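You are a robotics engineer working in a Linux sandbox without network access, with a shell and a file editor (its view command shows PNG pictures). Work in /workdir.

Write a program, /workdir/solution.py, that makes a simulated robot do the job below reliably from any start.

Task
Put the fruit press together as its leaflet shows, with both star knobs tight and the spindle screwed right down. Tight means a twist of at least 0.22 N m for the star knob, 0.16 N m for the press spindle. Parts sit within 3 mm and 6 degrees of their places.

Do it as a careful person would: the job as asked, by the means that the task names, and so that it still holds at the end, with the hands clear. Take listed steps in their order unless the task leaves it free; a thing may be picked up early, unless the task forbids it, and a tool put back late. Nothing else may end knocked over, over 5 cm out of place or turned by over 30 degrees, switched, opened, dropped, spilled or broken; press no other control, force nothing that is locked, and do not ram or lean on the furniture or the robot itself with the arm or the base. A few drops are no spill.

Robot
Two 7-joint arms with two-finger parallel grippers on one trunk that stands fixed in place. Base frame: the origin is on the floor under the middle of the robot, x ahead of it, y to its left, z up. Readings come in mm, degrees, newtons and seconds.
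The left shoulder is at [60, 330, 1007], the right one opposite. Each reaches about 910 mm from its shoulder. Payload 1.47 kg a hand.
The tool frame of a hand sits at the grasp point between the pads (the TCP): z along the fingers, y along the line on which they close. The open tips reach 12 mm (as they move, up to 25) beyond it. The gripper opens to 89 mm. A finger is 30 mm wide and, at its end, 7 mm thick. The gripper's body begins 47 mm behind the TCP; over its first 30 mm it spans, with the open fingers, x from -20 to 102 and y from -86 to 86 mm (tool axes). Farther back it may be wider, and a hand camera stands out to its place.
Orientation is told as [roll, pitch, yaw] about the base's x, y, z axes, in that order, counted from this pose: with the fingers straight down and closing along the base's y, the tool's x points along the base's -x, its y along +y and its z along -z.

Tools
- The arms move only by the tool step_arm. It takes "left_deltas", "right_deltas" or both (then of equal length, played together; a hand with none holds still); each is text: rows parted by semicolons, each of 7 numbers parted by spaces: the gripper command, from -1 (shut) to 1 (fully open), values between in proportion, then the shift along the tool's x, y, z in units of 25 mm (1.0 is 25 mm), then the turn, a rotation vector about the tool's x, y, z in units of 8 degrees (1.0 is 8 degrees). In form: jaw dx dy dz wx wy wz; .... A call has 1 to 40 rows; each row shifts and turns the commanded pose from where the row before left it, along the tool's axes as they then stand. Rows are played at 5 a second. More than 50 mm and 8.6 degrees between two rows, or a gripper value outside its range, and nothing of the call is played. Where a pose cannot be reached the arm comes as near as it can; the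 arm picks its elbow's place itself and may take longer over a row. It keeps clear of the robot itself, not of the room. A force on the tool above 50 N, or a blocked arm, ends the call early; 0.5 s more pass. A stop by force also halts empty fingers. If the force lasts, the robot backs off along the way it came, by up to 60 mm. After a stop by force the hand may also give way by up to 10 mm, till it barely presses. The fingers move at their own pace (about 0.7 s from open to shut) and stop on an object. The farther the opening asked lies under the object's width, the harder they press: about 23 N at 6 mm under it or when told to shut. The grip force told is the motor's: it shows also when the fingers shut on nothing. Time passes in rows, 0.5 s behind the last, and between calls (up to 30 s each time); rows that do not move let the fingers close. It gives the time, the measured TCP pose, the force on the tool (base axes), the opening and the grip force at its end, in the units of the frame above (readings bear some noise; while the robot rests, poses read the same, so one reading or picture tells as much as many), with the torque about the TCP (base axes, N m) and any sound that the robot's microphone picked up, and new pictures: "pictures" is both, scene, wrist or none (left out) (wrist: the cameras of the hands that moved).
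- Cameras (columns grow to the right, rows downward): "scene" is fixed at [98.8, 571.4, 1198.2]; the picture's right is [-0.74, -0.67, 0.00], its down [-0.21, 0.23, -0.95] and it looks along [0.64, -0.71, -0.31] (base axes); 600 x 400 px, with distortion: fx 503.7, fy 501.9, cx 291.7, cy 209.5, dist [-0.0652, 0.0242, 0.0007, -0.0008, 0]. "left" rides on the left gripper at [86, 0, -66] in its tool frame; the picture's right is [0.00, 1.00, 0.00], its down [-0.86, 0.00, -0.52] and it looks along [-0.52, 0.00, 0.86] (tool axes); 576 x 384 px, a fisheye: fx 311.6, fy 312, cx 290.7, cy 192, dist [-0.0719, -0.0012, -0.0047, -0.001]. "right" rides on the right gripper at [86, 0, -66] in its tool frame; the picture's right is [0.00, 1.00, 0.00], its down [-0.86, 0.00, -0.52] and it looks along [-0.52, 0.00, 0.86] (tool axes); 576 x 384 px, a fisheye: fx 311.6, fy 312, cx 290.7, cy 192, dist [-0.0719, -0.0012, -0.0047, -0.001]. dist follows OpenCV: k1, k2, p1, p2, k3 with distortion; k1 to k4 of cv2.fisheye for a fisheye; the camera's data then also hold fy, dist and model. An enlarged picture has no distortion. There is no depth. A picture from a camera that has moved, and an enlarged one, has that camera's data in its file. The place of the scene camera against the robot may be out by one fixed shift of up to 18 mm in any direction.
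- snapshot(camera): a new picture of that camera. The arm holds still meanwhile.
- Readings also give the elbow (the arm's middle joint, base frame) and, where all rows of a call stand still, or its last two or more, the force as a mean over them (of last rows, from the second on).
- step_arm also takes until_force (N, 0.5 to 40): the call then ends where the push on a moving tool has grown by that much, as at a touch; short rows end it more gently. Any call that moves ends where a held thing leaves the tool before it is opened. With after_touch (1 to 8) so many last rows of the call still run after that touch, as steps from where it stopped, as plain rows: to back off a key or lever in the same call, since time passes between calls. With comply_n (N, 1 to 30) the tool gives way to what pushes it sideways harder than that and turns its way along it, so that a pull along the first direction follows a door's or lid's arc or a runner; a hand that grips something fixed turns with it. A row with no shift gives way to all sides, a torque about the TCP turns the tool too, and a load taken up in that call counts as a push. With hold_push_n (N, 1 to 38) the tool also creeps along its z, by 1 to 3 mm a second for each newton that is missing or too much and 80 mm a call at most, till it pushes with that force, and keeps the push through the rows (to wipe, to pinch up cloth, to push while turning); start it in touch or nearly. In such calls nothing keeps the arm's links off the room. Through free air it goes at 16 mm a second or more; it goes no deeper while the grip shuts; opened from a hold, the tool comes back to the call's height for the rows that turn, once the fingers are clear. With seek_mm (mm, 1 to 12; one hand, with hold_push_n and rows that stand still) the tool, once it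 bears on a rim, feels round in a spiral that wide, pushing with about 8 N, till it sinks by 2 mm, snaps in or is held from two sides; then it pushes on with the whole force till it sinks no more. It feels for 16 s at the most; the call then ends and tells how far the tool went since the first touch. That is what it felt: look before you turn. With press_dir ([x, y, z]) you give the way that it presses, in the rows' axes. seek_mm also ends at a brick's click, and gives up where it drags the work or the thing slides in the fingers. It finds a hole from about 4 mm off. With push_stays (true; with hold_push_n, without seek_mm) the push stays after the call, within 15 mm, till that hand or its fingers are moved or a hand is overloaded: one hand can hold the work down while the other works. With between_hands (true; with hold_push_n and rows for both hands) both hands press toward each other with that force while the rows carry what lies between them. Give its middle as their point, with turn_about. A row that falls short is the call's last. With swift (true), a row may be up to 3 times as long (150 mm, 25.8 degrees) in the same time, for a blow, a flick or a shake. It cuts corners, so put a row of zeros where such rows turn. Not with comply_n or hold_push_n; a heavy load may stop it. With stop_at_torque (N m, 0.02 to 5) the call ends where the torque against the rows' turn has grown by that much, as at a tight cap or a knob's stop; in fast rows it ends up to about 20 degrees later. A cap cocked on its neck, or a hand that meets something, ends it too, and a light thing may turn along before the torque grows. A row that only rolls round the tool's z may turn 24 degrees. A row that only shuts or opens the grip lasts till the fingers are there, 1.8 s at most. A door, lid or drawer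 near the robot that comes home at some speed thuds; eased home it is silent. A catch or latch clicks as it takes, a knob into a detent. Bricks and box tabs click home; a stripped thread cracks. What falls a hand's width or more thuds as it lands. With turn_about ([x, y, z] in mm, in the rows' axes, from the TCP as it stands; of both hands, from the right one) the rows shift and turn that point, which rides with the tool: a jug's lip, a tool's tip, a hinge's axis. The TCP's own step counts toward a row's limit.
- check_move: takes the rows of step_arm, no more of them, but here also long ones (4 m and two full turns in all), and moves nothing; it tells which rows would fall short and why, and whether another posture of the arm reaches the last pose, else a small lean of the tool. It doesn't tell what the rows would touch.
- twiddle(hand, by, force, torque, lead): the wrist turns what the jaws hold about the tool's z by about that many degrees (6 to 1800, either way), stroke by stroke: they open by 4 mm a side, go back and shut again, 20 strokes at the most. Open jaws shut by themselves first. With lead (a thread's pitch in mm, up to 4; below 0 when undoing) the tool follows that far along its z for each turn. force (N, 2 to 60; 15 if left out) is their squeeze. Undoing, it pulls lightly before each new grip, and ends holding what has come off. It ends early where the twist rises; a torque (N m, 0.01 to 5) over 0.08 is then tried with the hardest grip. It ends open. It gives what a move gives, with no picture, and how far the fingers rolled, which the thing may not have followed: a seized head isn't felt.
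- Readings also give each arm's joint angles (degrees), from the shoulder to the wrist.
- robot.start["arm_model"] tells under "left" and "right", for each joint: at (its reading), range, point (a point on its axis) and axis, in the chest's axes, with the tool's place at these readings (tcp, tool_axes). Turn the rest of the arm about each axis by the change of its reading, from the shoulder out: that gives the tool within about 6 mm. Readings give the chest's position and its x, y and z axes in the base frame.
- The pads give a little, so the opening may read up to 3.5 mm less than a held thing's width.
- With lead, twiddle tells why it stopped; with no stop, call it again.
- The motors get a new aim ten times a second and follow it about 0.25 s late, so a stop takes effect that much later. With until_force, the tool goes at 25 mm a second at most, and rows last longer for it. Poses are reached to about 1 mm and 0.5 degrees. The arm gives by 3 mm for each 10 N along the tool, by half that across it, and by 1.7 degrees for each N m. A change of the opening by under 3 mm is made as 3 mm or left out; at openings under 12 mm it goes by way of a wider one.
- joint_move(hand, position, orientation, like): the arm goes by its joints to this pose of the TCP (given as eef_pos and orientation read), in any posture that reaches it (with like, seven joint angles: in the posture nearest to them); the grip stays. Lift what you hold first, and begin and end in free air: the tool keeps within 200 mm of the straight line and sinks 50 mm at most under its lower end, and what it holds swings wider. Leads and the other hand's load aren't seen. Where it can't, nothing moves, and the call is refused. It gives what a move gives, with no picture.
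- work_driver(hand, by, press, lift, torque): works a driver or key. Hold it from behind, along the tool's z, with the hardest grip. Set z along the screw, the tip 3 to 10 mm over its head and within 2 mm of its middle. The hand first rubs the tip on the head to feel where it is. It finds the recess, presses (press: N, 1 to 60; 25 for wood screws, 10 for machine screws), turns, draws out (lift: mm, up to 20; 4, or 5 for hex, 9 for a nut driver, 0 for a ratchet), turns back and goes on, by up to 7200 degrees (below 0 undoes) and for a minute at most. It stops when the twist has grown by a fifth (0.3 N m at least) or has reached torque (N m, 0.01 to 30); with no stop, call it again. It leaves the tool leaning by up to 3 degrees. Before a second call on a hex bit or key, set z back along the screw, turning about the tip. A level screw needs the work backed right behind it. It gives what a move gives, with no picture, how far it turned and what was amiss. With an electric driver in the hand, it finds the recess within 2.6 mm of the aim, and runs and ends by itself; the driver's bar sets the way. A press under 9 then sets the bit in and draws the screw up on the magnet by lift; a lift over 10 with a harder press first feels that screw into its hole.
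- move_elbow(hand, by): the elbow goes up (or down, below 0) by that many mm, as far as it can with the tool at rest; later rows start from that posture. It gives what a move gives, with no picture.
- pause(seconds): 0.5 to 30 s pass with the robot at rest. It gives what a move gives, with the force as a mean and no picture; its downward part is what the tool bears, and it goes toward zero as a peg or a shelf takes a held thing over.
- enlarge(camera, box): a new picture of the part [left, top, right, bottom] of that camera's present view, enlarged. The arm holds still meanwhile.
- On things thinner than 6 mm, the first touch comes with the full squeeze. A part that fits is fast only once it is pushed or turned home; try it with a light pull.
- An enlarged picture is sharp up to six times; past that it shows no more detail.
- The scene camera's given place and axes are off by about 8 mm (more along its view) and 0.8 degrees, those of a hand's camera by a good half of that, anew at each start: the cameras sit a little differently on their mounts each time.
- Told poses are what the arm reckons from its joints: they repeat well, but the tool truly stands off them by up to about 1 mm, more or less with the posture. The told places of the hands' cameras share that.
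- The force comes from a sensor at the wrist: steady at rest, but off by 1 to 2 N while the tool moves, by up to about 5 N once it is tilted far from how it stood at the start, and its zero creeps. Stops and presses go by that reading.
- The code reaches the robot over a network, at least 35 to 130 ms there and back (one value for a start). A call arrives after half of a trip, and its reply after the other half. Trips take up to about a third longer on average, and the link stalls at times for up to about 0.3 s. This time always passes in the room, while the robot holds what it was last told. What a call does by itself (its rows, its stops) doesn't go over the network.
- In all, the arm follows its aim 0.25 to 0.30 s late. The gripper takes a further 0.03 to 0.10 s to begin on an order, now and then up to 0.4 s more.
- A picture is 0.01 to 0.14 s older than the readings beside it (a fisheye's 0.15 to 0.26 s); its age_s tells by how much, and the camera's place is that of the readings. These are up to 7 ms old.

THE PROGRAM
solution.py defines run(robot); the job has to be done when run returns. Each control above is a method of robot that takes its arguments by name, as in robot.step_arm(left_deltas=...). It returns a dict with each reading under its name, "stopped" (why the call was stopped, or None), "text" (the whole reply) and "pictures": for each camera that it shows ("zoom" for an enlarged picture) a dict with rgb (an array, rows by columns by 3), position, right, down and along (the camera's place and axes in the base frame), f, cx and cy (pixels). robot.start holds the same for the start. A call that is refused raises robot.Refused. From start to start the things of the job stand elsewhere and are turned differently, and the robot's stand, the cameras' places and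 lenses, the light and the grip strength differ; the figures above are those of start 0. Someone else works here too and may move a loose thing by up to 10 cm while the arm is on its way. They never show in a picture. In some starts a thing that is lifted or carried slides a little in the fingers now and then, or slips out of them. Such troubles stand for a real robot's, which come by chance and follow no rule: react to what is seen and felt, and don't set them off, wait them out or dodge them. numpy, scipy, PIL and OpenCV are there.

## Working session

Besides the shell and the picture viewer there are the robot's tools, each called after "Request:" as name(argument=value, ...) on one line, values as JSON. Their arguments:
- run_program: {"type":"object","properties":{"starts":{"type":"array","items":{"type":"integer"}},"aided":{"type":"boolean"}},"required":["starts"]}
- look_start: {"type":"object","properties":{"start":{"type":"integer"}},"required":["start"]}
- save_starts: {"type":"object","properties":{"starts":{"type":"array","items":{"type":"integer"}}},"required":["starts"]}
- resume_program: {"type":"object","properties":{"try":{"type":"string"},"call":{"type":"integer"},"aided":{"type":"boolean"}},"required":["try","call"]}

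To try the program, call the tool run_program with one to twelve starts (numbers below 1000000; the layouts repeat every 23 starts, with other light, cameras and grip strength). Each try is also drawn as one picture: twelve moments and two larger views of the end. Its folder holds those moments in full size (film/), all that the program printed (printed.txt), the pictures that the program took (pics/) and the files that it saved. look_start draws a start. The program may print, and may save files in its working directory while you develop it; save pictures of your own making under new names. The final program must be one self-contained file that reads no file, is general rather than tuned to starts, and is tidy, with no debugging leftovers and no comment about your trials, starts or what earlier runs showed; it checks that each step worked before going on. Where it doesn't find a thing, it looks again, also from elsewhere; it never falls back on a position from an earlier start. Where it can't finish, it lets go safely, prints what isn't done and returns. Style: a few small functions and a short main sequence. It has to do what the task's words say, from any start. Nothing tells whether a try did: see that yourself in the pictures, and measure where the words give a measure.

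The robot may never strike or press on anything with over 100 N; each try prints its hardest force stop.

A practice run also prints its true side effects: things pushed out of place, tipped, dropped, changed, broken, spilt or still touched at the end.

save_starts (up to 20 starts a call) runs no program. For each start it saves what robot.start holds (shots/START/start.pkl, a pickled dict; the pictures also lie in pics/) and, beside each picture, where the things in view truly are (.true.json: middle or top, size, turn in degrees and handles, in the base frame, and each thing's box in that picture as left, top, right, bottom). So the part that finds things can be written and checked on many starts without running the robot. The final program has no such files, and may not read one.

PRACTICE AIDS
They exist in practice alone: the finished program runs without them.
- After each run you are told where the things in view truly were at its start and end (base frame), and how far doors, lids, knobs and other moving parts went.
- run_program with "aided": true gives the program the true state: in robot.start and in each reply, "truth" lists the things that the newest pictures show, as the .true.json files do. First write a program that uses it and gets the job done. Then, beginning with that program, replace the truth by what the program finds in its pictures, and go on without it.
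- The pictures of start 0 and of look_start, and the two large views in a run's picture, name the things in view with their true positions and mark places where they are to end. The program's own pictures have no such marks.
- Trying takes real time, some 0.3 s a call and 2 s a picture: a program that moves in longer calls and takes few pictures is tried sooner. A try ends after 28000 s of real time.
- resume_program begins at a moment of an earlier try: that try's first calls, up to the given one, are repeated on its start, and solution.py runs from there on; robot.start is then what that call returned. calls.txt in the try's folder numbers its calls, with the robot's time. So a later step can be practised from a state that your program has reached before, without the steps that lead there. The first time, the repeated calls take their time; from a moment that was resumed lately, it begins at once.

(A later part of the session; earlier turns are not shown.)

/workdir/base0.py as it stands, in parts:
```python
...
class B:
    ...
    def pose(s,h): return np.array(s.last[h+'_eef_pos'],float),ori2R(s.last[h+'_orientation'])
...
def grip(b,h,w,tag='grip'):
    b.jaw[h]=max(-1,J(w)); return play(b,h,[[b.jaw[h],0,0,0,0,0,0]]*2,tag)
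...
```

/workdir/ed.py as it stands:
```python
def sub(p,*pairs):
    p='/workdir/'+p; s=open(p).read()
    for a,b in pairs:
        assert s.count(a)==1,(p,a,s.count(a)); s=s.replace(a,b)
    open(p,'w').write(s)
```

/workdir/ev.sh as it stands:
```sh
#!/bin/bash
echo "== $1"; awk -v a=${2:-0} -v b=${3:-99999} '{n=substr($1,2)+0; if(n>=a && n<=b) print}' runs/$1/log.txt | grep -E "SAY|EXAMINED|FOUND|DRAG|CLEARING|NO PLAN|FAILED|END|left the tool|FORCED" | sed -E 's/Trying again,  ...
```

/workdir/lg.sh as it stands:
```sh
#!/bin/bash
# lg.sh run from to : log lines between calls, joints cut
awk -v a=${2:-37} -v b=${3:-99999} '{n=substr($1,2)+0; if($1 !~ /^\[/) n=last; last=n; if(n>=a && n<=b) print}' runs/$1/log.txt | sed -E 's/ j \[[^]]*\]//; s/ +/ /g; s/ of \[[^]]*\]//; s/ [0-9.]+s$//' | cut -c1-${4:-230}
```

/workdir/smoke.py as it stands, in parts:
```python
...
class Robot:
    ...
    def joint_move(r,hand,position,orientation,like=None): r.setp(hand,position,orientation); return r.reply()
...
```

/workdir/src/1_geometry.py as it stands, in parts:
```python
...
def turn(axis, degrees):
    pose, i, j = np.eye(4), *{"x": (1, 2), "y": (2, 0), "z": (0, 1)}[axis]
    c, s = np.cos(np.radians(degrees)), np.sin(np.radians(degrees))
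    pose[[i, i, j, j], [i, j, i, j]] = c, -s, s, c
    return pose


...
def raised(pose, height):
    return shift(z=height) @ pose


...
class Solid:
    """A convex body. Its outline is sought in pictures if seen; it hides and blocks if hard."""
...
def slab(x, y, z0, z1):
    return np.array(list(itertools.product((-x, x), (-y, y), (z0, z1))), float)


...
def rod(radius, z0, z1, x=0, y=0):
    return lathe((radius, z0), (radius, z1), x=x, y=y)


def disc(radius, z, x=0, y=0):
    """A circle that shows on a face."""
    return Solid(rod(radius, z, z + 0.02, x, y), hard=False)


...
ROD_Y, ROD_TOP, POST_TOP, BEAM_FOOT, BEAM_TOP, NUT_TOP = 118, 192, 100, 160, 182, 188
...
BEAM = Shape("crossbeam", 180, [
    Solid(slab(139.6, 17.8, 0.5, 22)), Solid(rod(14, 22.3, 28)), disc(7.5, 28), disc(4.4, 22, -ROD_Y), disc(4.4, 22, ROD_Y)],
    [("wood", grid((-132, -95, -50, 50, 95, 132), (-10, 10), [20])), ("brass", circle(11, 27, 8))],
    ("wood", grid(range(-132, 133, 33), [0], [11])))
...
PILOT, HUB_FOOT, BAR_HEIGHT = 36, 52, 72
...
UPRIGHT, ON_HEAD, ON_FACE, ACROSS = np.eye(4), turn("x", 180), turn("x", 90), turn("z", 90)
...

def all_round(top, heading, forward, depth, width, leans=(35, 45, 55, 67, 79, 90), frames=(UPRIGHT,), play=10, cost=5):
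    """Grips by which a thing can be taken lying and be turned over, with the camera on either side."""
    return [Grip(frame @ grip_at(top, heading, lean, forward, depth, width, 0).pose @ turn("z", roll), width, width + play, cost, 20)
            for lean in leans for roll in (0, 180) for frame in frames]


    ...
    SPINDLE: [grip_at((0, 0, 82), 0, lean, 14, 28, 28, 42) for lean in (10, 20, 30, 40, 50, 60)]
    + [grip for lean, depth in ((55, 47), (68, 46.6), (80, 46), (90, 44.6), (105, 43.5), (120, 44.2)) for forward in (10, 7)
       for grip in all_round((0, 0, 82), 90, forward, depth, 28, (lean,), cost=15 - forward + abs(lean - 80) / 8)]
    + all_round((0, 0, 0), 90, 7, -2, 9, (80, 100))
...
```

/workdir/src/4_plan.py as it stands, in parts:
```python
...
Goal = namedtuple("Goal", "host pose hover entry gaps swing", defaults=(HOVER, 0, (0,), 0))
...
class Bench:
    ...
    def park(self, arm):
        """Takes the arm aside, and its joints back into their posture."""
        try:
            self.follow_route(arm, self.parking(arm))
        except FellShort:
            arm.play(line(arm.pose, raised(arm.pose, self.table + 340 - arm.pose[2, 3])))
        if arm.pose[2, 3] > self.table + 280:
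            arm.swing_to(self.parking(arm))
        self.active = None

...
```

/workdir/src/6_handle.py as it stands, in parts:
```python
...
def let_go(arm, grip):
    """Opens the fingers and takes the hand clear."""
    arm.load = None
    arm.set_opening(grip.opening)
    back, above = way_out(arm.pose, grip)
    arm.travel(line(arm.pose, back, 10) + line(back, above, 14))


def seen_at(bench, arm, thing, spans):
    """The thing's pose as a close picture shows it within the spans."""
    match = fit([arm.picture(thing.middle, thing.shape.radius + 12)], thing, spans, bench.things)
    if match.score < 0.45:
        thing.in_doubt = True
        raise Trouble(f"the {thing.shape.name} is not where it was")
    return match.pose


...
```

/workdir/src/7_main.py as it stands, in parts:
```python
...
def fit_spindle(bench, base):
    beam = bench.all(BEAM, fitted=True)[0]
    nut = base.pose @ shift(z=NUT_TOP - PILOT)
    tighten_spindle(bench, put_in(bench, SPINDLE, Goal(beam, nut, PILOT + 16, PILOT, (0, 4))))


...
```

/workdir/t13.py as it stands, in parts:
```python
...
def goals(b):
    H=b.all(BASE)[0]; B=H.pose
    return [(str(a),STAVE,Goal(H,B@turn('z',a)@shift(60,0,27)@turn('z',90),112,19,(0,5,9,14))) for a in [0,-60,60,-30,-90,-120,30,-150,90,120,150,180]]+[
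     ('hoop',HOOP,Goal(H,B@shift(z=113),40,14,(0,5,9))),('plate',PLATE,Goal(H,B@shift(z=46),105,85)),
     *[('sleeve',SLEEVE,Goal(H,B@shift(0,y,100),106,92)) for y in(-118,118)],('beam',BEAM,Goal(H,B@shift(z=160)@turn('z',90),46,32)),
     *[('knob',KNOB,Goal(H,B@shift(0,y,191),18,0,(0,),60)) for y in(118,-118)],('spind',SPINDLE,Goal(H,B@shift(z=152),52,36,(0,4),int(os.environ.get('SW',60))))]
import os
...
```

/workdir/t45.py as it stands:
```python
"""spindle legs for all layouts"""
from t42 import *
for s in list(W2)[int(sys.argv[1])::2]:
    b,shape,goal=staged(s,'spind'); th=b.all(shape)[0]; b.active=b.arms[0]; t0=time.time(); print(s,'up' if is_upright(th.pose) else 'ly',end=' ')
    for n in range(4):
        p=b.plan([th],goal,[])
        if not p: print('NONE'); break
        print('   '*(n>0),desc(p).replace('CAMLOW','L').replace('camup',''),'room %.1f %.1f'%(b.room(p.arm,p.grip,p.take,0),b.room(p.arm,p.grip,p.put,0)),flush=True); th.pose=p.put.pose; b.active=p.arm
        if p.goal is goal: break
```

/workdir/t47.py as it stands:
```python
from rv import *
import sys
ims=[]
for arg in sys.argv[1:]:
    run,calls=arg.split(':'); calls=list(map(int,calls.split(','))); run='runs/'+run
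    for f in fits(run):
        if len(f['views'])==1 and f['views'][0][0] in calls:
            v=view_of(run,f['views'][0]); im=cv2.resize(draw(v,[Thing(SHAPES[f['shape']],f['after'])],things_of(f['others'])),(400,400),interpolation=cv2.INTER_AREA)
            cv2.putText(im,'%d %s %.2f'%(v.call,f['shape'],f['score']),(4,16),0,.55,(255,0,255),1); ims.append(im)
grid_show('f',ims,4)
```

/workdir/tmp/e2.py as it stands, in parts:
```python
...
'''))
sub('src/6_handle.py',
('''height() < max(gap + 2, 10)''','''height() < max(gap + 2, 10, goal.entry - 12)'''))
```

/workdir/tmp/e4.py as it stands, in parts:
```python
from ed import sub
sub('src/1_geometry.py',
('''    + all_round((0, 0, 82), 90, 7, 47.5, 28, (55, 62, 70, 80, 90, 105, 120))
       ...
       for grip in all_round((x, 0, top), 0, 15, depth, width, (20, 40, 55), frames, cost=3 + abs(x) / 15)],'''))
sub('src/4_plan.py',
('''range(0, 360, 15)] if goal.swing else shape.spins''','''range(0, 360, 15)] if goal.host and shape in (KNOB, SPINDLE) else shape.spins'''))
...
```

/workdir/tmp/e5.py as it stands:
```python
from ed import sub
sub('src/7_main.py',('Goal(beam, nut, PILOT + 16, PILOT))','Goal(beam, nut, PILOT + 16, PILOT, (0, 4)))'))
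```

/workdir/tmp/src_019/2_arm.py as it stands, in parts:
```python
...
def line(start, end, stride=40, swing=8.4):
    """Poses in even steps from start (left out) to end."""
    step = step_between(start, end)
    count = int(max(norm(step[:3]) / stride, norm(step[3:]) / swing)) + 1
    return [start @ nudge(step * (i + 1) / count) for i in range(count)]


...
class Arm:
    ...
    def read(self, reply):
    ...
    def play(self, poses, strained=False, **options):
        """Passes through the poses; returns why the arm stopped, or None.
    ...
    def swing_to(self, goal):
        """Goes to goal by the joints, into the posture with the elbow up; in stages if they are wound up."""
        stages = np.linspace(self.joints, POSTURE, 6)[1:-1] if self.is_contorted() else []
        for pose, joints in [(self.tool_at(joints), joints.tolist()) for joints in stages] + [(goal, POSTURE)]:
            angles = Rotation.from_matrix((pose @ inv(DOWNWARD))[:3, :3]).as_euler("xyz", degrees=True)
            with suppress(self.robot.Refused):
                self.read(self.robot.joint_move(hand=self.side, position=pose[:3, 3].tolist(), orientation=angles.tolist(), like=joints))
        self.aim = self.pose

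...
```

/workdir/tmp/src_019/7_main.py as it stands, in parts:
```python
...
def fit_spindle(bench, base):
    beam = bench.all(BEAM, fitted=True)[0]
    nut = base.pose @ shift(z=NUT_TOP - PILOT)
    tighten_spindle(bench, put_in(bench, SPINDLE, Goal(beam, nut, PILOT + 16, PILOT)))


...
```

```bash
cd /workdir; export OMP_NUM_THREADS=1 OPENBLAS_NUM_THREADS=1; cat > tmp/e6.py <<'E'
from ed import sub
sub('src/7_main.py',('Goal(beam, nut, PILOT + 16, PILOT, (0, 4)))','Goal(beam, nut, PILOT + 16, PILOT))'))
sub('src/1_geometry.py',
('''    Solid(slab(139.6, 17.8, 0.5, 22)), Solid(rod(14, 22.3, 28)), disc(7.5, 28), disc(4.4, 22, -ROD_Y), disc(4.4, 22, ROD_Y)],
''','''    Solid(slab(139.6, 17.8, 0.5, 22)), Solid(rod(14, 22.3, 28), hard=False), Solid(rod(12, 22, 28), seen=False),
    disc(7.5, 28), disc(4.4, 22, -ROD_Y), disc(4.4, 22, ROD_Y)],
'''),
('frames=(UPRIGHT,), play=10, cost=5):','frames=(UPRIGHT,), play=10, cost=5, lead=20):'),
('width + play, cost, 20)','width + play, cost, lead)'),
('((55, 47), (68, 46.6), (80, 46), (90, 44.6), (105, 43.5), (120, 44.2))','((55, 47), (68, 47.5), (80, 47.3), (90, 46), (105, 44.8), (120, 45.5))'),
('cost=15 - forward + abs(lean - 80) / 8)]','cost=15 - forward + abs(lean - 80) / 8, lead=48)]'))
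sub('src/2_arm.py',
('''        """Goes to goal by the joints, into the posture with the elbow up; in stages if they are wound up."""
''','''        """Goes to goal by the joints, into the posture with the elbow up; if they are wound up, in stages no lower than it."""
'''),
('''            with suppress(self.robot.Refused):
                self.read(self.robot.joint_move(hand=self.side, position=pose[:3, 3].tolist(), orientation=angles.tolist(), like=joints))
''','''            position = [*pose[:2, 3].tolist(), float(max(pose[2, 3], goal[2, 3]))]
            with suppress(self.robot.Refused):
                self.read(self.robot.joint_move(hand=self.side, position=position, orientation=angles.tolist(), like=joints))
'''))
sub('src/4_plan.py',
('''            arm.play(line(arm.pose, raised(arm.pose, self.table + 340 - arm.pose[2, 3])))
''','''            unrolled = arm.pose @ turn("z", np.clip(arm.joints[6], -125, 125) - arm.joints[6])
            arm.play(line(arm.pose, raised(unrolled, self.table + 360 - arm.pose[2, 3]), 20))
'''))
sub('src/6_handle.py',
('line(arm.pose, back, 10) + line(back, above, 14))','line(arm.pose, back, 10) + [back] * (grip.lead // 20) + line(back, above, 14))'),
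('''    if match.score < 0.45:
        thing.in_doubt''','''    if match.score < 0.4:
        thing.in_doubt'''))
E
PYTHONPATH=. python tmp/e6.py;  python build.py spy full drop; sed -i "s/52,36,(0,4),int/52,36,(0,),int/" t13.py; (timeout 500 python t45.py 0 spind > tmp/a0.txt 2>&1 &) ; timeout 500 python t45.py 1 spind > tmp/a1.txt 2>&1; sleep 5; cat tmp/a0.txt tmp/a1.txt | cut -c1-200
```

```text
2 ly  r g14 w28 take (728 -508 771) lean10 h-104 rel-89 L c11.8 | put (710 -92 945) lean80 h-30 rel-50  c3.0  room 4.1 2.0
8 ly  r g15 w28 take (570 -397 770) lean10 h48 rel56  c9.4 | put (710 -42 945) lean80 h-30 rel-53 L c3.1  room 3.9 2.0
1 up  r g2 w28 take (652 -360 826) lean30 h-90 rel-87  c7.4 | put (714 -104 974) lean30 h15 rel-4  c0.3  room 15.0 15.0
10 ly  r g14 w28 take (643 -347 771) lean10 h149 rel150 L c8.8 | put (709 4 946) lean80 h-15 rel-42  c2.9  room 3.6 2.0
3 ly  r g34 w8 take (612 -350 770) lean0 h-83 rel-81  c7.1 | put (504 -18 770) lean0 h35 rel-0  c1.1 STATION up0 room 4.4 4.6
    r g15 w28 take (527 12 771) lean10 h-10 rel-46  c7.0 | put (711 -142 946) lean80 h-30 rel-46 L c3.2  room 3.6 2.0
5 ly  r g15 w28 take (643 -594 769) lean10 h-9 rel16  c10.0 | put (710 -192 945) lean80 h-29 rel-41 L c3.2  room 2.7 2.0
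11 up  r g2 w28 take (652 -358 827) lean30 h-90 rel-87  c7.4 | put (714 -103 975) lean30 h15 rel-4  c0.3  room 14.5 15.0
14 ly  r g14 w28 take (602 -404 770) lean10 h109 rel116 L c10.3 | put (709 5 945) lean80 h-15 rel-42  c2.9  room 3.6 2.0
16 ly  r g35 w8 take (714 -335 769) lean0 h119 rel120 L c7.5 | put (584 -156 769) lean0 h-165 rel177 L c1.1 STATION up0 room 4.6 4.6
    r g14 w28 take (551 -176 770) lean10 h150 rel133 L c7.1 | put (709 4 945) lean80 h-15 rel-42  c2.9  room 3.6 2.0
7 ly  r g15 w28 take (602 -558 770) lean10 h28 rel51  c10.6 | put (711 -142 946) lean80 h-30 rel-46 L c3.2  room 2.9 2.0
0 up  r g2 w28 take (652 -459 827) lean30 h-90 rel-77  c7.2 | put (714 -200 975) lean30 h0 rel-11  c0.3  room 15.0 15.0
9 ly  r g14 w28 take (593 -430 771) lean10 h-169 rel-159 L c9.8 | put (709 -47 946) lean80 h-15 rel-39  c2.9  room 3.5 2.0
13 up  r g2 w28 take (652 -332 828) lean30 h90 rel91  c7.5 | put (715 -57 976) lean30 h30 rel7  c0.3  room 15.0 15.0
4 up  r g2 w28 take (652 -332 826) lean30 h90 rel90  c7.5 | put (715 -57 974) lean30 h30 rel7  c0.3  room 15.0 15.0
6 ly  r g14 w28 take (606 -515 772) lean10 h89 rel108 L c10.6 | put (710 -92 947) lean80 h-30 rel-50  c3.0  room 3.5 2.0
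12 ly  r g15 w28 take (562 -479 770) lean10 h52 rel68  c10.3 | put (710 -92 945) lean80 h-30 rel-50 L c3.2  room 3.5 2.0
15 ly  r g33 w9 take (670 -326 774) lean10 h164 rel164 L c7.8 | put (550 77 774) lean10 h-110 rel-150 L c0.7 STATION up0 room 6.4 6.4
    r g15 w28 take (536 38 771) lean10 h70 rel32  c6.0 | put (711 8 946) lean80 h-30 rel-57 L c3.1  room 3.6 2.0
```

```bash
cd /workdir; export OMP_NUM_THREADS=1 OPENBLAS_NUM_THREADS=1; python smoke.py 3 0.03 2>&1 | tail -3
```

```text
Trying again, as the stave slipped out of the fingers
smoke end: calls 477 robot time 978
```

Request:
run_program(starts=[54,56,60,53,58,49], aided=true)

```text
start 54: the program ran to its end; ended at 1477 s after 730 calls; force stops 0; side effects: none; picture: runs/022_start54/film.png
truly, at the start (base frame, mm): basket stave middle [634.0, 350.0, 796.0], turned -90.0 degrees; basket stave middle [634.0, 312.0, 796.0], turned -90.0 degrees; basket stave middle [634.0, 274.0, 796.0], turned -90.0 degrees; basket stave middle [634.0, 236.0, 796.0], turned -90.0 degrees; basket stave middle [634.0, 198.0, 796.0], turned -90.0 degrees; basket stave middle [634.0, 160.0, 796.0], turned -90.0 degrees; basket stave middle [706.0, 350.0, 796.0], turned -90.0 degrees; basket stave middle [706.0, 312.0, 796.0], turned -90.0 degrees; basket stave middle [706.0, 274.0, 796.0], turned -90.0 degrees; basket stave middle [706.0, 236.0, 796.0], turned -90.0 degrees; basket stave middle [706.0, 198.0, 796.0], turned -90.0 degrees; basket stave middle [706.0, 160.0, 796.0], turned -90.0 degrees; basket hoop middle [783.0, -359.0, 749.0], turned 4.0 degrees; pressing plate middle [837.0, 311.0, 782.0], turned -149.0 degrees; press crossbeam middle [565.0, -26.0, 754.0], turned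 -93.0 degrees; spacer sleeve middle [506.0, -88.0, 770.0], turned 67.0 degrees
truly, at the end (base frame, mm): basket stave middle [666.0, -50.0, 817.0], turned 90.0 degrees; basket stave middle [695.0, 1.0, 817.0], turned -150.0 degrees; basket stave middle [695.0, -102.0, 817.0], turned 150.0 degrees; basket stave middle [724.0, -110.0, 817.0], turned -180.0 degrees; basket stave middle [777.0, -80.0, 817.0], turned -120.0 degrees; basket stave middle [785.0, -51.0, 817.0], turned -90.0 degrees; basket stave middle [673.0, -19.0, 817.0], turned -120.0 degrees; basket stave middle [725.0, 10.0, 817.0], turned -180.0 degrees; basket stave middle [673.0, -80.0, 817.0], turned 121.0 degrees; basket stave middle [777.0, -20.0, 817.0], turned 120.0 degrees; basket stave middle [754.0, 2.0, 817.0], turned -30.0 degrees; basket stave middle [755.0, -102.0, 817.0], turned -150.0 degrees; basket hoop middle [725.0, -50.0, 862.0], turned 13.0 degrees; pressing plate middle [726.0, -50.0, 828.0], turned 162.0 degrees; press crossbeam middle [726.0, -51.0, 914.0], turned -90.0 degrees; spacer sleeve middle [724.0, -168.0, 870.0], turned 92.0 degrees
Trying again, as the pressing plate slipped out of the fingers
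Trying again, as the star knob is not where it was

start 56: the program ran to its end; ended at 1283 s after 628 calls; force stops 0; side effects: none; picture: runs/022_start56/film.png
truly, at the start (base frame, mm): basket stave middle [634.0, 400.0, 796.0], turned -90.0 degrees; basket stave middle [634.0, 362.0, 796.0], turned -90.0 degrees; basket stave middle [634.0, 324.0, 796.0], turned -90.0 degrees; basket stave middle [634.0, 286.0, 796.0], turned -90.0 degrees; basket stave middle [634.0, 248.0, 796.0], turned -90.0 degrees; basket stave middle [634.0, 210.0, 796.0], turned -90.0 degrees; basket stave middle [706.0, 400.0, 796.0], turned -90.0 degrees; basket stave middle [706.0, 362.0, 796.0], turned -90.0 degrees; basket stave middle [706.0, 324.0, 796.0], turned -90.0 degrees; basket stave middle [706.0, 286.0, 796.0], turned -90.0 degrees; basket stave middle [706.0, 248.0, 796.0], turned -90.0 degrees; basket stave middle [706.0, 210.0, 796.0], turned -90.0 degrees; basket hoop middle [909.0, -349.0, 749.0], turned 62.0 degrees; pressing plate middle [882.0, 362.0, 782.0], turned -61.0 degrees; press crossbeam middle [556.0, -21.0, 754.0], turned 89.0 degrees; spacer sleeve middle [557.0, 311.0, 770.0], turned -84.0 degrees
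truly, at the end (base frame, mm): basket stave middle [665.0, -1.0, 817.0], turned 90.0 degrees; basket stave middle [695.0, 52.0, 817.0], turned -150.0 degrees; basket stave middle [673.0, -30.0, 817.0], turned 120.0 degrees; basket stave middle [695.0, -52.0, 817.0], turned 150.0 degrees; basket stave middle [777.0, -30.0, 817.0], turned -120.0 degrees; basket stave middle [785.0, 0.0, 817.0], turned -90.0 degrees; basket stave middle [673.0, 29.0, 817.0], turned -120.0 degrees; basket stave middle [725.0, 60.0, 817.0], turned -180.0 degrees; basket stave middle [777.0, 30.0, 817.0], turned 120.0 degrees; basket stave middle [725.0, -60.0, 817.0], turned 180.0 degrees; basket stave middle [755.0, 52.0, 817.0], turned -30.0 degrees; basket stave middle [755.0, -52.0, 817.0], turned -150.0 degrees; basket hoop middle [726.0, 0.0, 862.0], turned 105.0 degrees; pressing plate middle [726.0, -1.0, 828.0], turned -70.0 degrees; press crossbeam middle [725.0, -1.0, 914.0], turned 90.0 degrees; spacer sleeve middle [725.0, -118.0, 870.0], turned -92.0 degrees

start 60: the program ran to its end; ended at 1382 s after 636 calls; force stops 0; side effects: none; picture: runs/022_start60/film.png
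truly, at the start (base frame, mm): basket stave middle [634.0, 400.0, 796.0], turned -90.0 degrees; basket stave middle [634.0, 362.0, 796.0], turned -90.0 degrees; basket stave middle [634.0, 324.0, 796.0], turned -90.0 degrees; basket stave middle [634.0, 286.0, 796.0], turned -90.0 degrees; basket stave middle [634.0, 248.0, 796.0], turned -90.0 degrees; basket stave middle [634.0, 210.0, 796.0], turned -90.0 degrees; basket stave middle [706.0, 400.0, 796.0], turned -90.0 degrees; basket stave middle [706.0, 362.0, 796.0], turned -90.0 degrees; basket stave middle [706.0, 324.0, 796.0], turned -90.0 degrees; basket stave middle [706.0, 286.0, 796.0], turned -90.0 degrees; basket stave middle [706.0, 248.0, 796.0], turned -90.0 degrees; basket stave middle [706.0, 210.0, 796.0], turned -90.0 degrees; basket hoop middle [784.0, -310.0, 749.0], turned 3.0 degrees; pressing plate middle [902.0, 218.0, 782.0], turned 111.0 degrees; press crossbeam middle [545.0, 27.0, 754.0], turned -92.0 degrees; spacer sleeve middle [611.0, 64.0, 770.0], turned -69.0 degrees
truly, at the end (base frame, mm): basket stave middle [666.0, 0.0, 817.0], turned 90.0 degrees; basket stave middle [695.0, 51.0, 817.0], turned -150.0 degrees; basket stave middle [673.0, -31.0, 817.0], turned 120.0 degrees; basket stave middle [695.0, -52.0, 817.0], turned 150.0 degrees; basket stave middle [777.0, -30.0, 817.0], turned -120.0 degrees; basket stave middle [785.0, -1.0, 817.0], turned -90.0 degrees; basket stave middle [673.0, 30.0, 817.0], turned -120.0 degrees; basket stave middle [725.0, 60.0, 817.0], turned -180.0 degrees; basket stave middle [777.0, 30.0, 817.0], turned 119.0 degrees; basket stave middle [725.0, -60.0, 817.0], turned -180.0 degrees; basket stave middle [755.0, 51.0, 817.0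], turned -30.0 degrees; basket stave middle [755.0, -52.0, 817.0], turned -150.0 degrees; basket hoop middle [725.0, 1.0, 862.0], turned 13.0 degrees; pressing plate middle [726.0, 0.0, 828.0], turned 130.0 degrees; press crossbeam middle [725.0, 0.0, 914.0], turned -90.0 degrees; spacer sleeve middle [724.0, -118.0, 870.0], turned -144.0 degrees
Trying again, as the star knob was missed
STEP FAILED spindle the left arm fell short

start 53: the program ran to its end; ended at 1323 s after 628 calls; force stops 0; side effects: none; picture: runs/022_start53/film.png
truly, at the start (base frame, mm): basket stave middle [634.0, 250.0, 796.0], turned -90.0 degrees; basket stave middle [634.0, 212.0, 796.0], turned -90.0 degrees; basket stave middle [634.0, 174.0, 796.0], turned -90.0 degrees; basket stave middle [634.0, 136.0, 796.0], turned -90.0 degrees; basket stave middle [634.0, 98.0, 796.0], turned -90.0 degrees; basket stave middle [634.0, 60.0, 796.0], turned -90.0 degrees; basket stave middle [706.0, 250.0, 796.0], turned -90.0 degrees; basket stave middle [706.0, 212.0, 796.0], turned -90.0 degrees; basket stave middle [706.0, 174.0, 796.0], turned -90.0 degrees; basket stave middle [706.0, 136.0, 796.0], turned -90.0 degrees; basket stave middle [706.0, 98.0, 796.0], turned -90.0 degrees; basket stave middle [706.0, 60.0, 796.0], turned -90.0 degrees; basket hoop middle [798.0, -435.0, 749.0], turned 159.0 degrees; pressing plate middle [907.0, 159.0, 782.0], turned -75.0 degrees; press crossbeam middle [540.0, -145.0, 754.0], turned 99.0 degrees; spacer sleeve middle [552.0, 87.0, 770.0], turned -52.0 degrees
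truly, at the end (base frame, mm): basket stave middle [695.0, -97.0, 817.0], turned -150.0 degrees; basket stave middle [672.0, -180.0, 817.0], turned 120.0 degrees; basket stave middle [694.0, -202.0, 817.0], turned 150.0 degrees; basket stave middle [724.0, -211.0, 817.0], turned -180.0 degrees; basket stave middle [777.0, -181.0, 817.0], turned -120.0 degrees; basket stave middle [755.0, -203.0, 817.0], turned -150.0 degrees; basket stave middle [725.0, -90.0, 817.0], turned 0.0 degrees; basket stave middle [664.0, -150.0, 817.0], turned -90.0 degrees; basket stave middle [673.0, -119.0, 817.0], turned -120.0 degrees; basket stave middle [777.0, -120.0, 817.0], turned -60.0 degrees; basket stave middle [755.0, -98.0, 817.0], turned -30.0 degrees; basket stave middle [785.0, -151.0, 817.0], turned -90.0 degrees; basket hoop middle [725.0, -150.0, 862.0], turned -179.0 degrees; pressing plate middle [725.0, -150.0, 829.0], turned -78.0 degrees; press crossbeam middle [726.0, -151.0, 914.0], turned 90.0 degrees; spacer sleeve middle [725.0, -268.0, 870.0], turned -173.0 degrees
Trying again, as the star knob does not go in
Trying again, as the star knob is not where it was

start 58: the program ran to its end; ended at 1316 s after 652 calls; force stops 0; side effects: none; picture: runs/022_start58/film.png
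truly, at the start (base frame, mm): basket stave middle [634.0, 300.0, 796.0], turned -90.0 degrees; basket stave middle [634.0, 262.0, 796.0], turned -90.0 degrees; basket stave middle [634.0, 224.0, 796.0], turned -90.0 degrees; basket stave middle [634.0, 186.0, 796.0], turned -90.0 degrees; basket stave middle [634.0, 148.0, 796.0], turned -90.0 degrees; basket stave middle [634.0, 110.0, 796.0], turned -90.0 degrees; basket stave middle [706.0, 300.0, 796.0], turned -90.0 degrees; basket stave middle [706.0, 262.0, 796.0], turned -90.0 degrees; basket stave middle [706.0, 224.0, 796.0], turned -90.0 degrees; basket stave middle [706.0, 186.0, 796.0], turned -90.0 degrees; basket stave middle [706.0, 148.0, 796.0], turned -90.0 degrees; basket stave middle [706.0, 110.0, 796.0], turned -90.0 degrees; basket hoop middle [799.0, -380.0, 749.0], turned -42.0 degrees; pressing plate middle [847.0, 254.0, 782.0], turned 100.0 degrees; press crossbeam middle [535.0, -19.0, 754.0], turned -96.0 degrees; spacer sleeve middle [577.0, 315.0, 770.0], turned 165.0 degrees
truly, at the end (base frame, mm): basket stave middle [665.0, -100.0, 817.0], turned -90.0 degrees; basket stave middle [673.0, -131.0, 817.0], turned 121.0 degrees; basket stave middle [695.0, -153.0, 817.0], turned 151.0 degrees; basket stave middle [724.0, -160.0, 817.0], turned -180.0 degrees; basket stave middle [777.0, -130.0, 817.0], turned -120.0 degrees; basket stave middle [755.0, -152.0, 817.0], turned -149.0 degrees; basket stave middle [725.0, -41.0, 817.0], turned 1.0 degrees; basket stave middle [696.0, -48.0, 817.0], turned 31.0 degrees; basket stave middle [674.0, -70.0, 817.0], turned -120.0 degrees; basket stave middle [777.0, -70.0, 817.0], turned -61.0 degrees; basket stave middle [755.0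, -48.0, 817.0], turned -29.0 degrees; basket stave middle [785.0, -101.0, 817.0], turned -90.0 degrees; basket hoop middle [724.0, -101.0, 862.0], turned -20.0 degrees; pressing plate middle [725.0, -100.0, 828.0], turned 54.0 degrees; press crossbeam middle [725.0, -101.0, 914.0], turned -90.0 degrees; spacer sleeve middle [726.0, 17.0, 870.0], turned 154.0 degrees
Trying again, as the stave slipped out of the fingers

start 49: the program ran to its end; ended at 1164 s after 564 calls; force stops 0; side effects: none; picture: runs/022_start49/film.png
truly, at the start (base frame, mm): basket stave middle [634.0, 250.0, 796.0], turned -90.0 degrees; basket stave middle [634.0, 212.0, 796.0], turned -90.0 degrees; basket stave middle [634.0, 174.0, 796.0], turned -90.0 degrees; basket stave middle [634.0, 136.0, 796.0], turned -90.0 degrees; basket stave middle [634.0, 98.0, 796.0], turned -90.0 degrees; basket stave middle [634.0, 60.0, 796.0], turned -90.0 degrees; basket stave middle [706.0, 250.0, 796.0], turned -90.0 degrees; basket stave middle [706.0, 212.0, 796.0], turned -90.0 degrees; basket stave middle [706.0, 174.0, 796.0], turned -90.0 degrees; basket stave middle [706.0, 136.0, 796.0], turned -90.0 degrees; basket stave middle [706.0, 98.0, 796.0], turned -90.0 degrees; basket stave middle [706.0, 60.0, 796.0], turned -90.0 degrees; basket hoop middle [807.0, -453.0, 749.0], turned -77.0 degrees; pressing plate middle [823.0, 153.0, 782.0], turned 9.0 degrees; press crossbeam middle [549.0, -123.0, 754.0], turned -69.0 degrees; spacer sleeve middle [528.0, 58.0, 770.0], turned 164.0 degrees
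truly, at the end (base frame, mm): basket stave middle [695.0, -98.0, 817.0], turned -150.0 degrees; basket stave middle [673.0, -180.0, 817.0], turned 120.0 degrees; basket stave middle [694.0, -202.0, 817.0], turned 150.0 degrees; basket stave middle [725.0, -210.0, 817.0], turned 180.0 degrees; basket stave middle [777.0, -181.0, 817.0], turned -120.0 degrees; basket stave middle [756.0, -202.0, 817.0], turned -150.0 degrees; basket stave middle [725.0, -91.0, 817.0], turned 0.0 degrees; basket stave middle [665.0, -150.0, 817.0], turned -90.0 degrees; basket stave middle [673.0, -120.0, 817.0], turned -120.0 degrees; basket stave middle [777.0, -120.0, 817.0], turned -58.0 degrees; basket stave middle [755.0, -98.0, 817.0], turned -30.0 degrees; basket stave middle [785.0, -151.0, 817.0], turned -90.0 degrees; basket hoop middle [725.0, -150.0, 862.0], turned -46.0 degrees; pressing plate middle [725.0, -151.0, 828.0], turned 13.0 degrees; press crossbeam middle [725.0, -150.0, 914.0], turned -90.0 degrees; spacer sleeve middle [726.0, -268.0, 870.0], turned 47.0 degrees
```

```bash
cd /workdir; for s in 54 56 60 53 58 49; do ./ev.sh 022_start$s | cut -c1-200; done; grep TAKE runs/022_start60/log.txt | tail -4| cut -c1-150; grep -E "^\[(6[0-9][0-9])\] +[lr] " runs/022_start60/log.txt | tail -24 | sed -E 's/ T \[[^]]*\]//; s/ +/ /g' | cut -c1-260
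```

```text
== 022_start54
[276] l t567 27 [787 184 871] [-0 30 163]
[276] SAY the pressing plate slipped
[305] EXAMINED 0.90 [807 204 782] up [0.00 0.00 1.00]
[305] FOUND truth ([808, 204, 783], 0, -134)
[539] SAY the star knob is not where it was
[574] EXAMINED 0.84 [664 -266 752] up [0.00 0.00 1.00]
[574] FOUND truth
[730] END real 2979 rss 407 cpu 230
== 022_start56
[628] END real 2491 rss 415 cpu 143
== 022_start60
[323] SAY the star knob was missed
[360] EXAMINED 0.82 [554 -141 752] up [0.00 0.00 1.00]
[360] FOUND truth
[634] STEP FAILED spindle the left arm fell short
[636] END real 2670 rss 407 cpu 186
== 022_start53
[348] SAY the star knob does not go in
[356] SAY the star knob is not where it was
[383] EXAMINED 0.80 [546 168 752] up [0.00 0.00 1.00]
[383] FOUND truth
[628] END real 2628 rss 388 cpu 182
== 022_start58
[105] r t225 21 [654 79 891] [0 39 -114]
[105] SAY the stave slipped
[138] EXAMINED 1.00 [744 125 759] up [-0.08 -0.96 0.28]
[138] FOUND truth ([744, 126, 758], 106, 81)
[652] END real 2585 rss 390 cpu 181
== 022_start49
[564] END real 2320 rss 394 cpu 144
[316] TAKE star knob l g16 w33 take (552 -201 773) lean30 h-85  c9.5 | put (716 115 964) lean30 h15  c0.5 gap0 
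[360] TAKE star knob r g8 w33 take (548 -133 773) lean40 h-47  c9.0 | put (719 107 963) lean40 h60  c1.0 gap0 
[481] TAKE star knob r g6 w33 take (576 -303 773) lean30 h72  c7.6 | put (718 -125 964) lean30 h45  c0.5 gap0 
[571] TAKE spindle r g14 w28 take (601 -404 770) lean10 h109 CAMLOW c10.3 | put (709 4 945) lean80 h-15  c2.9 gap0 
[600] l t1339 2 [750.4 -24.8 957.5] [-0.2 35.0 134.9] F [-0.1 0.6 0.0] w 0.0 j [12 43 19 72 -1 33 -22]
[602] l t1341 1 [744.2 -29.4 958.8] [0.3 35.0 135.2] F [1.6 0.4 0.1] w 0.0 j [13 42 19 74 -0 33 -22]
[604] l t1343 1 [744.2 -29.4 958.8] [0.3 35.0 135.2] F [2.9 0.8 0.4] w 0.0 j [13 42 19 74 -0 33 -21]
[606] l t1345 1 [744.2 -29.4 958.8] [0.3 35.1 135.3] F [4.4 0.7 0.2] w 0.0 j [13 42 19 74 -0 32 -21]
[608] l t1348 1 [743.7 -29.5 958.9] [0.2 35.1 135.3] F [5.0 0.7 0.2] w 0.0 j [13 42 19 74 -0 32 -21]
[610] l t1350 1 [742.5 -29.9 959.1] [0.2 35.1 135.3] F [6.0 1.0 0.3] w 0.0 j [13 42 19 74 -0 32 -21]
[612] l t1352 1 [742.3 -30.0 959.1] [0.0 35.2 134.9] F [5.4 2.4 0.4] w 0.0 j [13 42 19 75 -0 32 -22]
[614] l t1354 1 [740.8 -30.2 958.9] [0.0 35.2 134.9] F [6.8 1.0 0.1] w 0.0 j [13 42 19 75 -0 32 -22]
[616] l t1356 1 [740.8 -30.2 958.9] [0.0 35.2 134.9] F [6.1 1.8 0.5] w 0.0 j [13 42 19 75 -0 32 -21]
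[618] l t1358 1 [740.5 -30.3 959.1] [-0.1 35.2 134.9] F [6.8 1.8 0.5] w 0.0 j [13 41 19 76 -0 32 -21]
[620] l t1360 1 [739.3 -30.3 959.1] [-0.1 35.2 134.9] F [7.7 2.3 0.0] w 0.0 j [13 41 19 76 -0 31 -21]
[622] l t1363 1 [738.9 -30.4 959.2] [-0.1 35.3 134.9] F [8.2 2.1 0.7] w 0.0 j [13 41 19 76 -0 31 -21]
[624] l t1365 1 [738.0 -30.7 959.2] [-0.2 35.3 134.9] F [8.7 2.4 0.7] w 0.0 j [13 41 19 76 -0 31 -21]
[626] l t1367 1 [737.5 -30.6 959.3] [-0.2 35.3 134.9] F [9.5 2.1 0.5] w 0.0 j [13 41 19 77 -0 31 -21]
[628] l t1369 1 [737.1 -30.7 959.4] [-0.2 35.4 134.9] F [10.2 2.1 0.6] w 0.0 j [13 41 19 77 -0 31 -21]
[630] l t1371 1 [736.1 -30.9 959.5] [-0.3 35.4 134.9] F [10.7 2.4 0.6] w 0.0 j [13 40 19 77 -0 30 -21]
[632] l t1373 1 [735.6 -31.0 960.4] [-0.3 35.5 134.9] F [11.1 2.2 0.9] w 0.0 j [13 40 19 77 -0 30 -21]
[634] l t1376 3 [736.1 -36.1 957.4] [0.7 34.5 135.2] F [1.7 -1.0 1.7] w 0.0 j [13 42 19 75 -0 33 -21]
[635] l t1381 19 [621.1 541.3 1079.7] [-0.2 25.1 179.7] F [0.1 0.6 -0.6] w 0.0 j [-22 6 -1 100 13 52 -30]
[636] l t1382 1 [620.0 540.2 1079.4] [-0.2 25.1 179.6] F [0.1 0.4 -0.4] w 0.0 j [-22 6 -1 100 13 52 -30]
```

```bash
cd /workdir; grep -E "^\[(59[0-9]|60[0-3]|63[0-9])\] " runs/022_start60/log.txt | sed -E 's/ j \[[^]]*\]//; s/ +/ /g' | cut -c1-200; echo; for s in 54 56 53 58 49; do echo $s $(grep "twist" runs/022_start$s/log.txt | awk '{printf "%s ",$3}'); done; echo 60 $(grep "twist" runs/022_start60/log.txt | awk '{printf "%s ",$3}')
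```

```text
[590] l t1267 7 {'until_force': 6} [759.5 -6.6 974.1] [0.0 34.7 135.0] F [0.1 0.8 -0.1] T [-0.11 -0.02 -0.04] w 0.0
[591] l t1275 36 {'until_force': 4} [698.4 33.1 972.6] [0.2 35.3 135.1] F [-0.8 -0.3 0.2] T [-0.09 0.01 -0.07] w 0.0
[592] l t1282 36 {'until_force': 4} [724.0 -35.8 968.9] [0.0 34.8 135.0] F [1.4 0.8 0.0] T [-0.14 -0.03 -0.07] w 0.0
[593] l t1290 36 {'until_force': 4} [744.1 35.7 967.6] [0.0 34.9 135.0] F [0.0 0.6 0.0] T [-0.09 -0.02 -0.03] w 0.0
[594] l t1298 36 {'until_force': 4} [685.8 -11.4 964.4] [0.0 34.9 135.0] F [-0.5 0.6 -0.3] T [-0.10 -0.10 -0.01] w 0.0
[595] l t1306 36 {'until_force': 4} [760.2 -7.6 963.3] [-0.1 34.9 134.9] F [0.0 1.2 -0.4] T [-0.12 -0.05 -0.04] w 0.0
[596] l t1314 36 {'until_force': 4} [697.6 33.5 959.5] [0.2 35.4 135.0] F [-1.3 -0.3 0.4] T [-0.11 -0.04 -0.06] w 0.0
[597] l t1322 36 {'until_force': 4} [739.1 38.2 959.8] [0.0 35.0 135.0] F [-0.3 1.6 0.9] T [-0.14 -0.05 -0.04] w 0.0
[598] l t1330 36 {'until_force': 4} [761.8 2.0 958.1] [0.0 34.9 134.9] F [0.4 1.0 -0.6] T [-0.17 0.00 -0.08] w 0.0
[599] l t1338 36 {'until_force': 4} [743.9 -28.9 959.5] [-0.3 35.0 135.3] F [0.6 1.1 0.3] T [-0.13 -0.02 -0.07] w 0.0 stopped in row 35 (left hand): the force on the tool changed by as much as was ask
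[600] l t1339 2 [750.4 -24.8 957.5] [-0.2 35.0 134.9] F [-0.1 0.6 0.0] T [-0.08 -0.03 -0.03] w 0.0
[601] twist -0.008
[602] l t1341 1 [744.2 -29.4 958.8] [0.3 35.0 135.2] F [1.6 0.4 0.1] T [-0.07 -0.02 -0.03] w 0.0
[603] twist 0.003
[630] l t1371 1 [736.1 -30.9 959.5] [-0.3 35.4 134.9] F [10.7 2.4 0.6] T [-0.10 -0.10 -0.12] w 0.0
[631] twist 0.235
[632] l t1373 1 [735.6 -31.0 960.4] [-0.3 35.5 134.9] F [11.1 2.2 0.9] T [-0.13 -0.12 -0.12] w 0.0
[633] twist 0.252
[634] l t1376 3 [736.1 -36.1 957.4] [0.7 34.5 135.2] F [1.7 -1.0 1.7] T [-0.13 -0.01 -0.04] w 0.0
[634] STEP FAILED spindle the left arm fell short
[635] l t1381 19 [621.1 541.3 1079.7] [-0.2 25.1 179.7] F [0.1 0.6 -0.6] T [-0.07 -0.05 -0.03] w 0.0
[636] l t1382 1 [620.0 540.2 1079.4] [-0.2 25.1 179.6] F [0.1 0.4 -0.4] T [-0.05 -0.04 -0.01] w 0.0
[636] END real 2670 rss 407 cpu 186

54 0.087 -0.194 0.298 0.257 0.368 0.249 0.386 0.310 0.267 0.369 0.248 0.096 0.094 0.287 0.378 0.103 0.265 0.348 0.075 0.357 0.051 0.159 0.265 0.551 -0.043 0.171 0.370 0.078 0.114 0.142 0.223 0.258 0.262 0.278 0.296 0.307 0.316 0.324 0.357
56 -0.010 -0.033 0.241 0.181 0.265 0.549 0.001 -0.246 0.152 0.147 0.086 -0.013 0.119 0.251 0.069 0.261 0.115 0.015 0.205 0.157 0.025 -0.023 0.152 0.028 0.096 0.265 0.266 -0.190 0.077 0.139 0.121 0.227 0.364 0.094 0.108 0.169 0.225 0.224 0.227 0.243 0.253 0.285 0.280 0.294 0.315 0.271 0.326 0.350
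53 -0.133 -0.056 0.310 -0.056 -0.241 0.098 0.169 0.398 -0.036 0.055 0.094 0.122 0.148 0.165 0.178 0.175 0.210 0.221
58 -0.010 0.062 0.238 0.302 0.284 0.242 0.372 -0.048 -0.208 -0.036 0.149 0.031 0.162 0.244 0.130 -0.012 0.127 0.123 -0.086 0.131 0.379 -0.021 -0.021 0.074 0.122 0.148 0.156 0.142 0.160 0.182 0.221 0.197 0.227 0.228 0.242
49 -0.024 -0.106 0.280 0.038 0.359 -0.024 -0.075 0.277 0.288 0.232 0.421 -0.018 -0.001 0.100 0.168 0.254
60 -0.026 -0.072 0.133 0.207 0.272 0.221 0.251 0.173 0.274 0.402 0.067 -0.076 0.216 0.493 -0.008 0.003 0.051 0.113 0.121 0.146 0.134 0.173 0.168 0.191 0.196 0.199 0.198 0.218 0.210 0.235 0.252
```

```bash
cd /workdir; export OMP_NUM_THREADS=1 OPENBLAS_NUM_THREADS=1; ./lg.sh 022_start60 316 324 200; echo; ./lg.sh 022_start53 312 356 170 | grep -v truth-fit;  python t47.py 022_start60:$(seq -s, 316 323) 022_start53:$(seq -s, 306 356) 022_start54:539
```

```text
[316] fit crossbeam pics 316 1 at [725.6 -0.2 900.1] step [0.1 -0.0 1.1 0.4 0.0 0.2] score 0.95 share 0.80
[316] truth-fit [-0.6 0.3 -0.4] tilt 0 vs 0.4 yaw -0.1
[316] DONE crossbeam
[316] PUT_IN star knob [725.6 117.8 930.0] real 1385
[316] planned in
[316] TAKE star knob l g16 w33 take (552 -201 773) lean30 h-85 c9.5 | put (716 115 964) lean30 h15 c0.5 gap0 
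[317] l t695 13 [550.7 -200.5 828.5] [0.3 30.2 94.6] F [-0.3 0.6 0.0] T [-0.09 -0.04 0.02] w 45.7
[318] fit star knob pics 318 1 at [552.1 -211.1 738.9] step [-0.5 0.0 0.0 0.0 0.0 0.3] score 0.81 share 1.00
[319] l t697 4 [550.9 -200.5 813.1] [-0.2 30.0 94.8] F [0.1 0.6 -0.1] T [-0.08 0.00 -0.01] w 45.7
[320] l t700 7 {'until_force': 6} [551.0 -201.5 771.9] [-0.2 30.0 94.8] F [0.2 0.4 0.0] T [-0.05 0.01 -0.02] w 45.7
[321] l t701 1 [551.4 -201.6 772.1] [0.0 29.6 94.9] F [0.2 0.5 -0.2] T [-0.08 0.01 -0.02] w 0.0
[322] l t702 1 [551.3 -201.6 772.0] [0.0 29.6 94.9] F [0.1 0.5 -0.2] T [-0.08 0.00 -0.02] w 46.1
[323] l t704 6 [551.6 -201.1 827.4] [0.0 29.6 95.0] F [0.4 0.3 -0.1] T [-0.05 0.05 -0.03] w 46.1
[323] SAY Trying again, as the star knob was missed
[324] l t706 8 [551.5 -200.5 967.3] [0.0 29.6 94.9] F [0.1 0.7 -0.1] T [-0.12 0.00 -0.01] w 46.1
[324] SEARCH star knob

[312] fit crossbeam pics 312 1 at [724.7 -150.5 900.2] step [-0.2 -0.7 1.4 -0.0 0.1 -0.2] score 0.96 share 0.93
[312] DONE crossbeam
[312] PUT_IN star knob [724.8 -31.8 929.8] real 1402
[312] planned in
[312] TAKE star knob r g16 w33 take (579 -341 773) lean30 h-69 c9.5 | put (720 -41 964) lean30 h60 c0.5 gap0 
[313] r t684 22 [578.7 -341.0 828.6] [-0.2 30.1 111.4] F [0.4 -0.8 -0.9] T [0.05 0.01 -0.02] w 45.6
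[314] fit star knob pics 314 1 at [582.8 -351.3 739.8] step [0.3 -1.1 0.0 0.0 0.0 -0.6] score 0.76 share 1.00
[315] r t686 4 [579.2 -341.4 813.7] [0.4 30.1 111.2] F [0.5 -0.9 -1.3] T [0.04 0.02 -0.02] w 45.6
[316] r t688 7 {'until_force': 6} [579.3 -342.3 773.2] [-0.1 30.0 110.5] F [0.4 -1.0 -1.2] T [0.05 0.00 -0.02] w 45.6
[317] r t690 1 [579.0 -341.6 773.3] [0.0 29.6 110.6] F [0.7 -1.0 -1.0] T [0.08 0.05 -0.04] w 33.2
[318] r t691 5 [579.1 -341.5 798.3] [0.0 29.6 110.5] F [0.6 -0.7 -1.4] T [0.02 0.03 -0.05] w 32.3
[319] r t700 29 [719.1 -39.0 981.6] [0.0 30.2 -119.8] F [-0.8 -0.1 0.1] T [0.02 -0.09 -0.05] w 32.3
[320] fit star knob pics 320 1 at [724.1 -30.3 948.3] step [0.2 0.0 0.1 -0.0 0.1 0.0] score 0.24 share 0.91
[321] fit base pics 321 1 at [725.0 -149.9 738.8] step [0.1 -0.1 0.0 0.0 0.0 -0.1] score 0.93 share 0.34
[322] r t701 2 [719.9 -40.8 981.5] [0.5 29.9 -120.1] F [-0.7 -0.1 0.0] T [0.02 -0.08 -0.05] w 32.3
[323] r t702 2 {'until_force': 6} [721.0 -40.8 981.2] [-0.1 30.2 -120.0] F [-1.2 -0.1 0.6] T [0.03 -0.12 -0.07] w 32.3 stopped in row 2 (right hand): the force on the too
[324] r t704 2 [721.0 -40.8 981.2] [-0.1 30.2 -120.0] F [-0.9 -0.1 0.9] T [0.03 -0.11 -0.06] w 32.3
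[325] r t704 2 [719.8 -40.1 981.1] [0.0 29.5 -120.0] F [-1.0 0.0 0.1] T [-0.01 -0.13 -0.08] w 32.3
[326] fit star knob pics 326 1 at [724.4 -33.4 936.2] step [-3.7 0.4 10.2 -0.3 -5.2 -0.0] score 0.59 share 0.92
[327] fit base pics 327 1 at [724.8 -149.7 738.8] step [-0.2 0.1 0.0 0.0 0.0 -0.1] score 0.90 share 0.35
[328] r t706 2 [717.6 -42.2 980.5] [-0.1 35.4 -119.9] F [-1.1 -0.3 1.8] T [0.00 -0.13 -0.09] w 32.3
[329] r t707 1 {'until_force': 6} [718.1 -41.8 980.6] [-0.5 34.8 -120.2] F [-2.0 -1.0 1.8] T [-0.01 -0.09 -0.08] w 32.3
[330] r t708 4 {'until_force': 5} [718.0 -43.0 980.7] [-0.2 35.4 -120.0] F [-0.9 -0.1 0.4] T [-0.01 -0.08 -0.06] w 32.3 stopped in row 4 (right hand): the force on the to
[331] r t711 11 {'stop_at_torque': 0.25} [712.2 -31.3 980.4] [-0.4 35.5 179.7] F [-0.5 -0.5 1.0] T [0.14 -0.18 0.07] w 32.3
[332] r t712 1 [712.9 -31.4 980.6] [-0.4 35.4 179.8] F [-0.4 -1.0 -0.4] T [0.15 -0.07 0.09] w 32.3
[333] r t712 1 [712.5 -31.7 983.2] [-0.4 35.5 179.7] F [-0.4 -1.1 -0.6] T [0.15 -0.10 0.08] w 32.3
[334] r t713 1 [712.6 -31.6 985.8] [-0.4 35.5 179.7] F [-0.2 -0.3 -1.0] T [0.06 -0.11 0.02] w 32.3
[335] r t714 1 [712.9 -31.4 988.0] [-0.4 35.5 179.7] F [-0.5 -0.6 -0.4] T [0.09 -0.10 0.04] w 32.3
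[336] r t715 2 [712.8 -31.7 991.2] [-0.4 35.5 179.7] F [-0.4 -0.6 -0.7] T [0.09 -0.10 0.04] w 32.3
[337] r t718 9 [718.5 -42.7 992.4] [-0.4 35.3 -120.0] F [-0.8 0.1 -0.3] T [0.02 -0.11 -0.07] w 32.3
[338] fit star knob pics 338 1 at [725.1 -32.4 948.0] step [-0.4 0.1 0.4 -0.2 -0.3 -0.0] score 0.58 share 0.91
[339] fit base pics 339 1 at [724.9 -149.6 738.8] step [0.0 0.2 0.0 0.0 0.0 -0.1] score 0.93 share 0.32
[340] r t719 2 [717.9 -41.6 992.1] [-0.4 35.2 -119.9] F [-0.8 0.2 -0.4] T [0.01 -0.12 -0.08] w 32.3
[341] r t720 2 {'until_force': 6} [719.1 -42.1 981.2] [-0.4 35.2 -120.0] F [-1.1 0.1 0.4] T [-0.01 -0.14 -0.10] w 32.3
[342] r t722 5 {'until_force': 5} [718.3 -42.4 980.7] [-0.8 35.6 -120.2] F [-1.5 -0.8 0.7] T [0.04 -0.11 -0.08] w 32.3 stopped in row 4 (right hand): the force on the too
[343] r t725 11 {'stop_at_torque': 0.25} [712.2 -30.8 980.5] [-0.9 35.7 179.3] F [-0.9 -0.6 -0.1] T [0.10 -0.09 0.05] w 32.3
[344] r t726 1 [712.2 -31.0 981.3] [-1.0 35.7 179.4] F [-0.1 -0.7 -0.6] T [0.10 -0.05 0.05] w 32.3
[345] r t726 1 [712.3 -30.9 983.6] [-1.0 35.8 179.4] F [-0.5 -0.8 -0.7] T [0.12 -0.12 0.05] w 32.3
[346] r t727 1 [712.1 -31.0 986.0] [-1.0 35.8 179.4] F [-0.6 -0.6 -0.6] T [0.09 -0.13 0.04] w 32.3
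[347] r t728 1 [712.2 -30.9 987.9] [-1.0 35.8 179.4] F [-0.8 -0.4 -0.8] T [0.07 -0.15 0.02] w 32.3
[348] r t729 2 [712.4 -30.7 992.1] [-1.0 35.7 179.4] F [-0.5 -1.1 -0.4] T [0.15 -0.10 0.08] w 32.3
[348] SAY Trying again, as the star knob does not go in
[349] r t735 19 [529.5 168.7 837.7] [-0.1 35.8 -176.1] F [-0.7 -0.7 -0.4] T [0.11 -0.10 0.04] w 32.3
[350] fit star knob pics 350 1 at [541.9 168.8 793.3] step [-0.2 -0.1 -0.0 -0.1 -0.1 0.0] score 0.68 share 0.92
[351] r t736 2 [527.9 168.2 837.8] [-0.7 35.6 -176.0] F [-0.7 -0.5 -0.7] T [0.08 -0.14 0.02] w 32.3
[352] r t738 6 {'until_force': 6} [528.6 168.9 790.5] [-0.5 35.2 -175.9] F [-0.7 -0.7 -0.5] T [0.09 -0.12 0.04] w 32.3
[353] r t740 5 {'until_force': 5} [528.3 168.9 790.0] [-0.8 35.6 -176.0] F [-0.6 -0.3 0.3] T [0.10 -0.10 0.03] w 32.3 stopped in row 4 (right hand): the force on the tool
[354] r t741 1 [528.3 168.7 790.0] [-0.8 35.6 -176.0] F [-0.5 -0.3 -0.3] T [0.06 -0.09 0.01] w 46.1
[355] r t743 6 [528.7 168.8 845.3] [-0.8 35.6 -176.0] F [-0.1 -0.6 -0.7] T [0.10 -0.09 0.04] w 46.1
[356] fit star knob pics 356 1 at [541.6 170.3 738.9] step [0.9 1.2 0.1 -0.0 0.0 -0.1] score 0.10 share 1.00
[356] SAY Trying again, as the star knob is not where it was
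```

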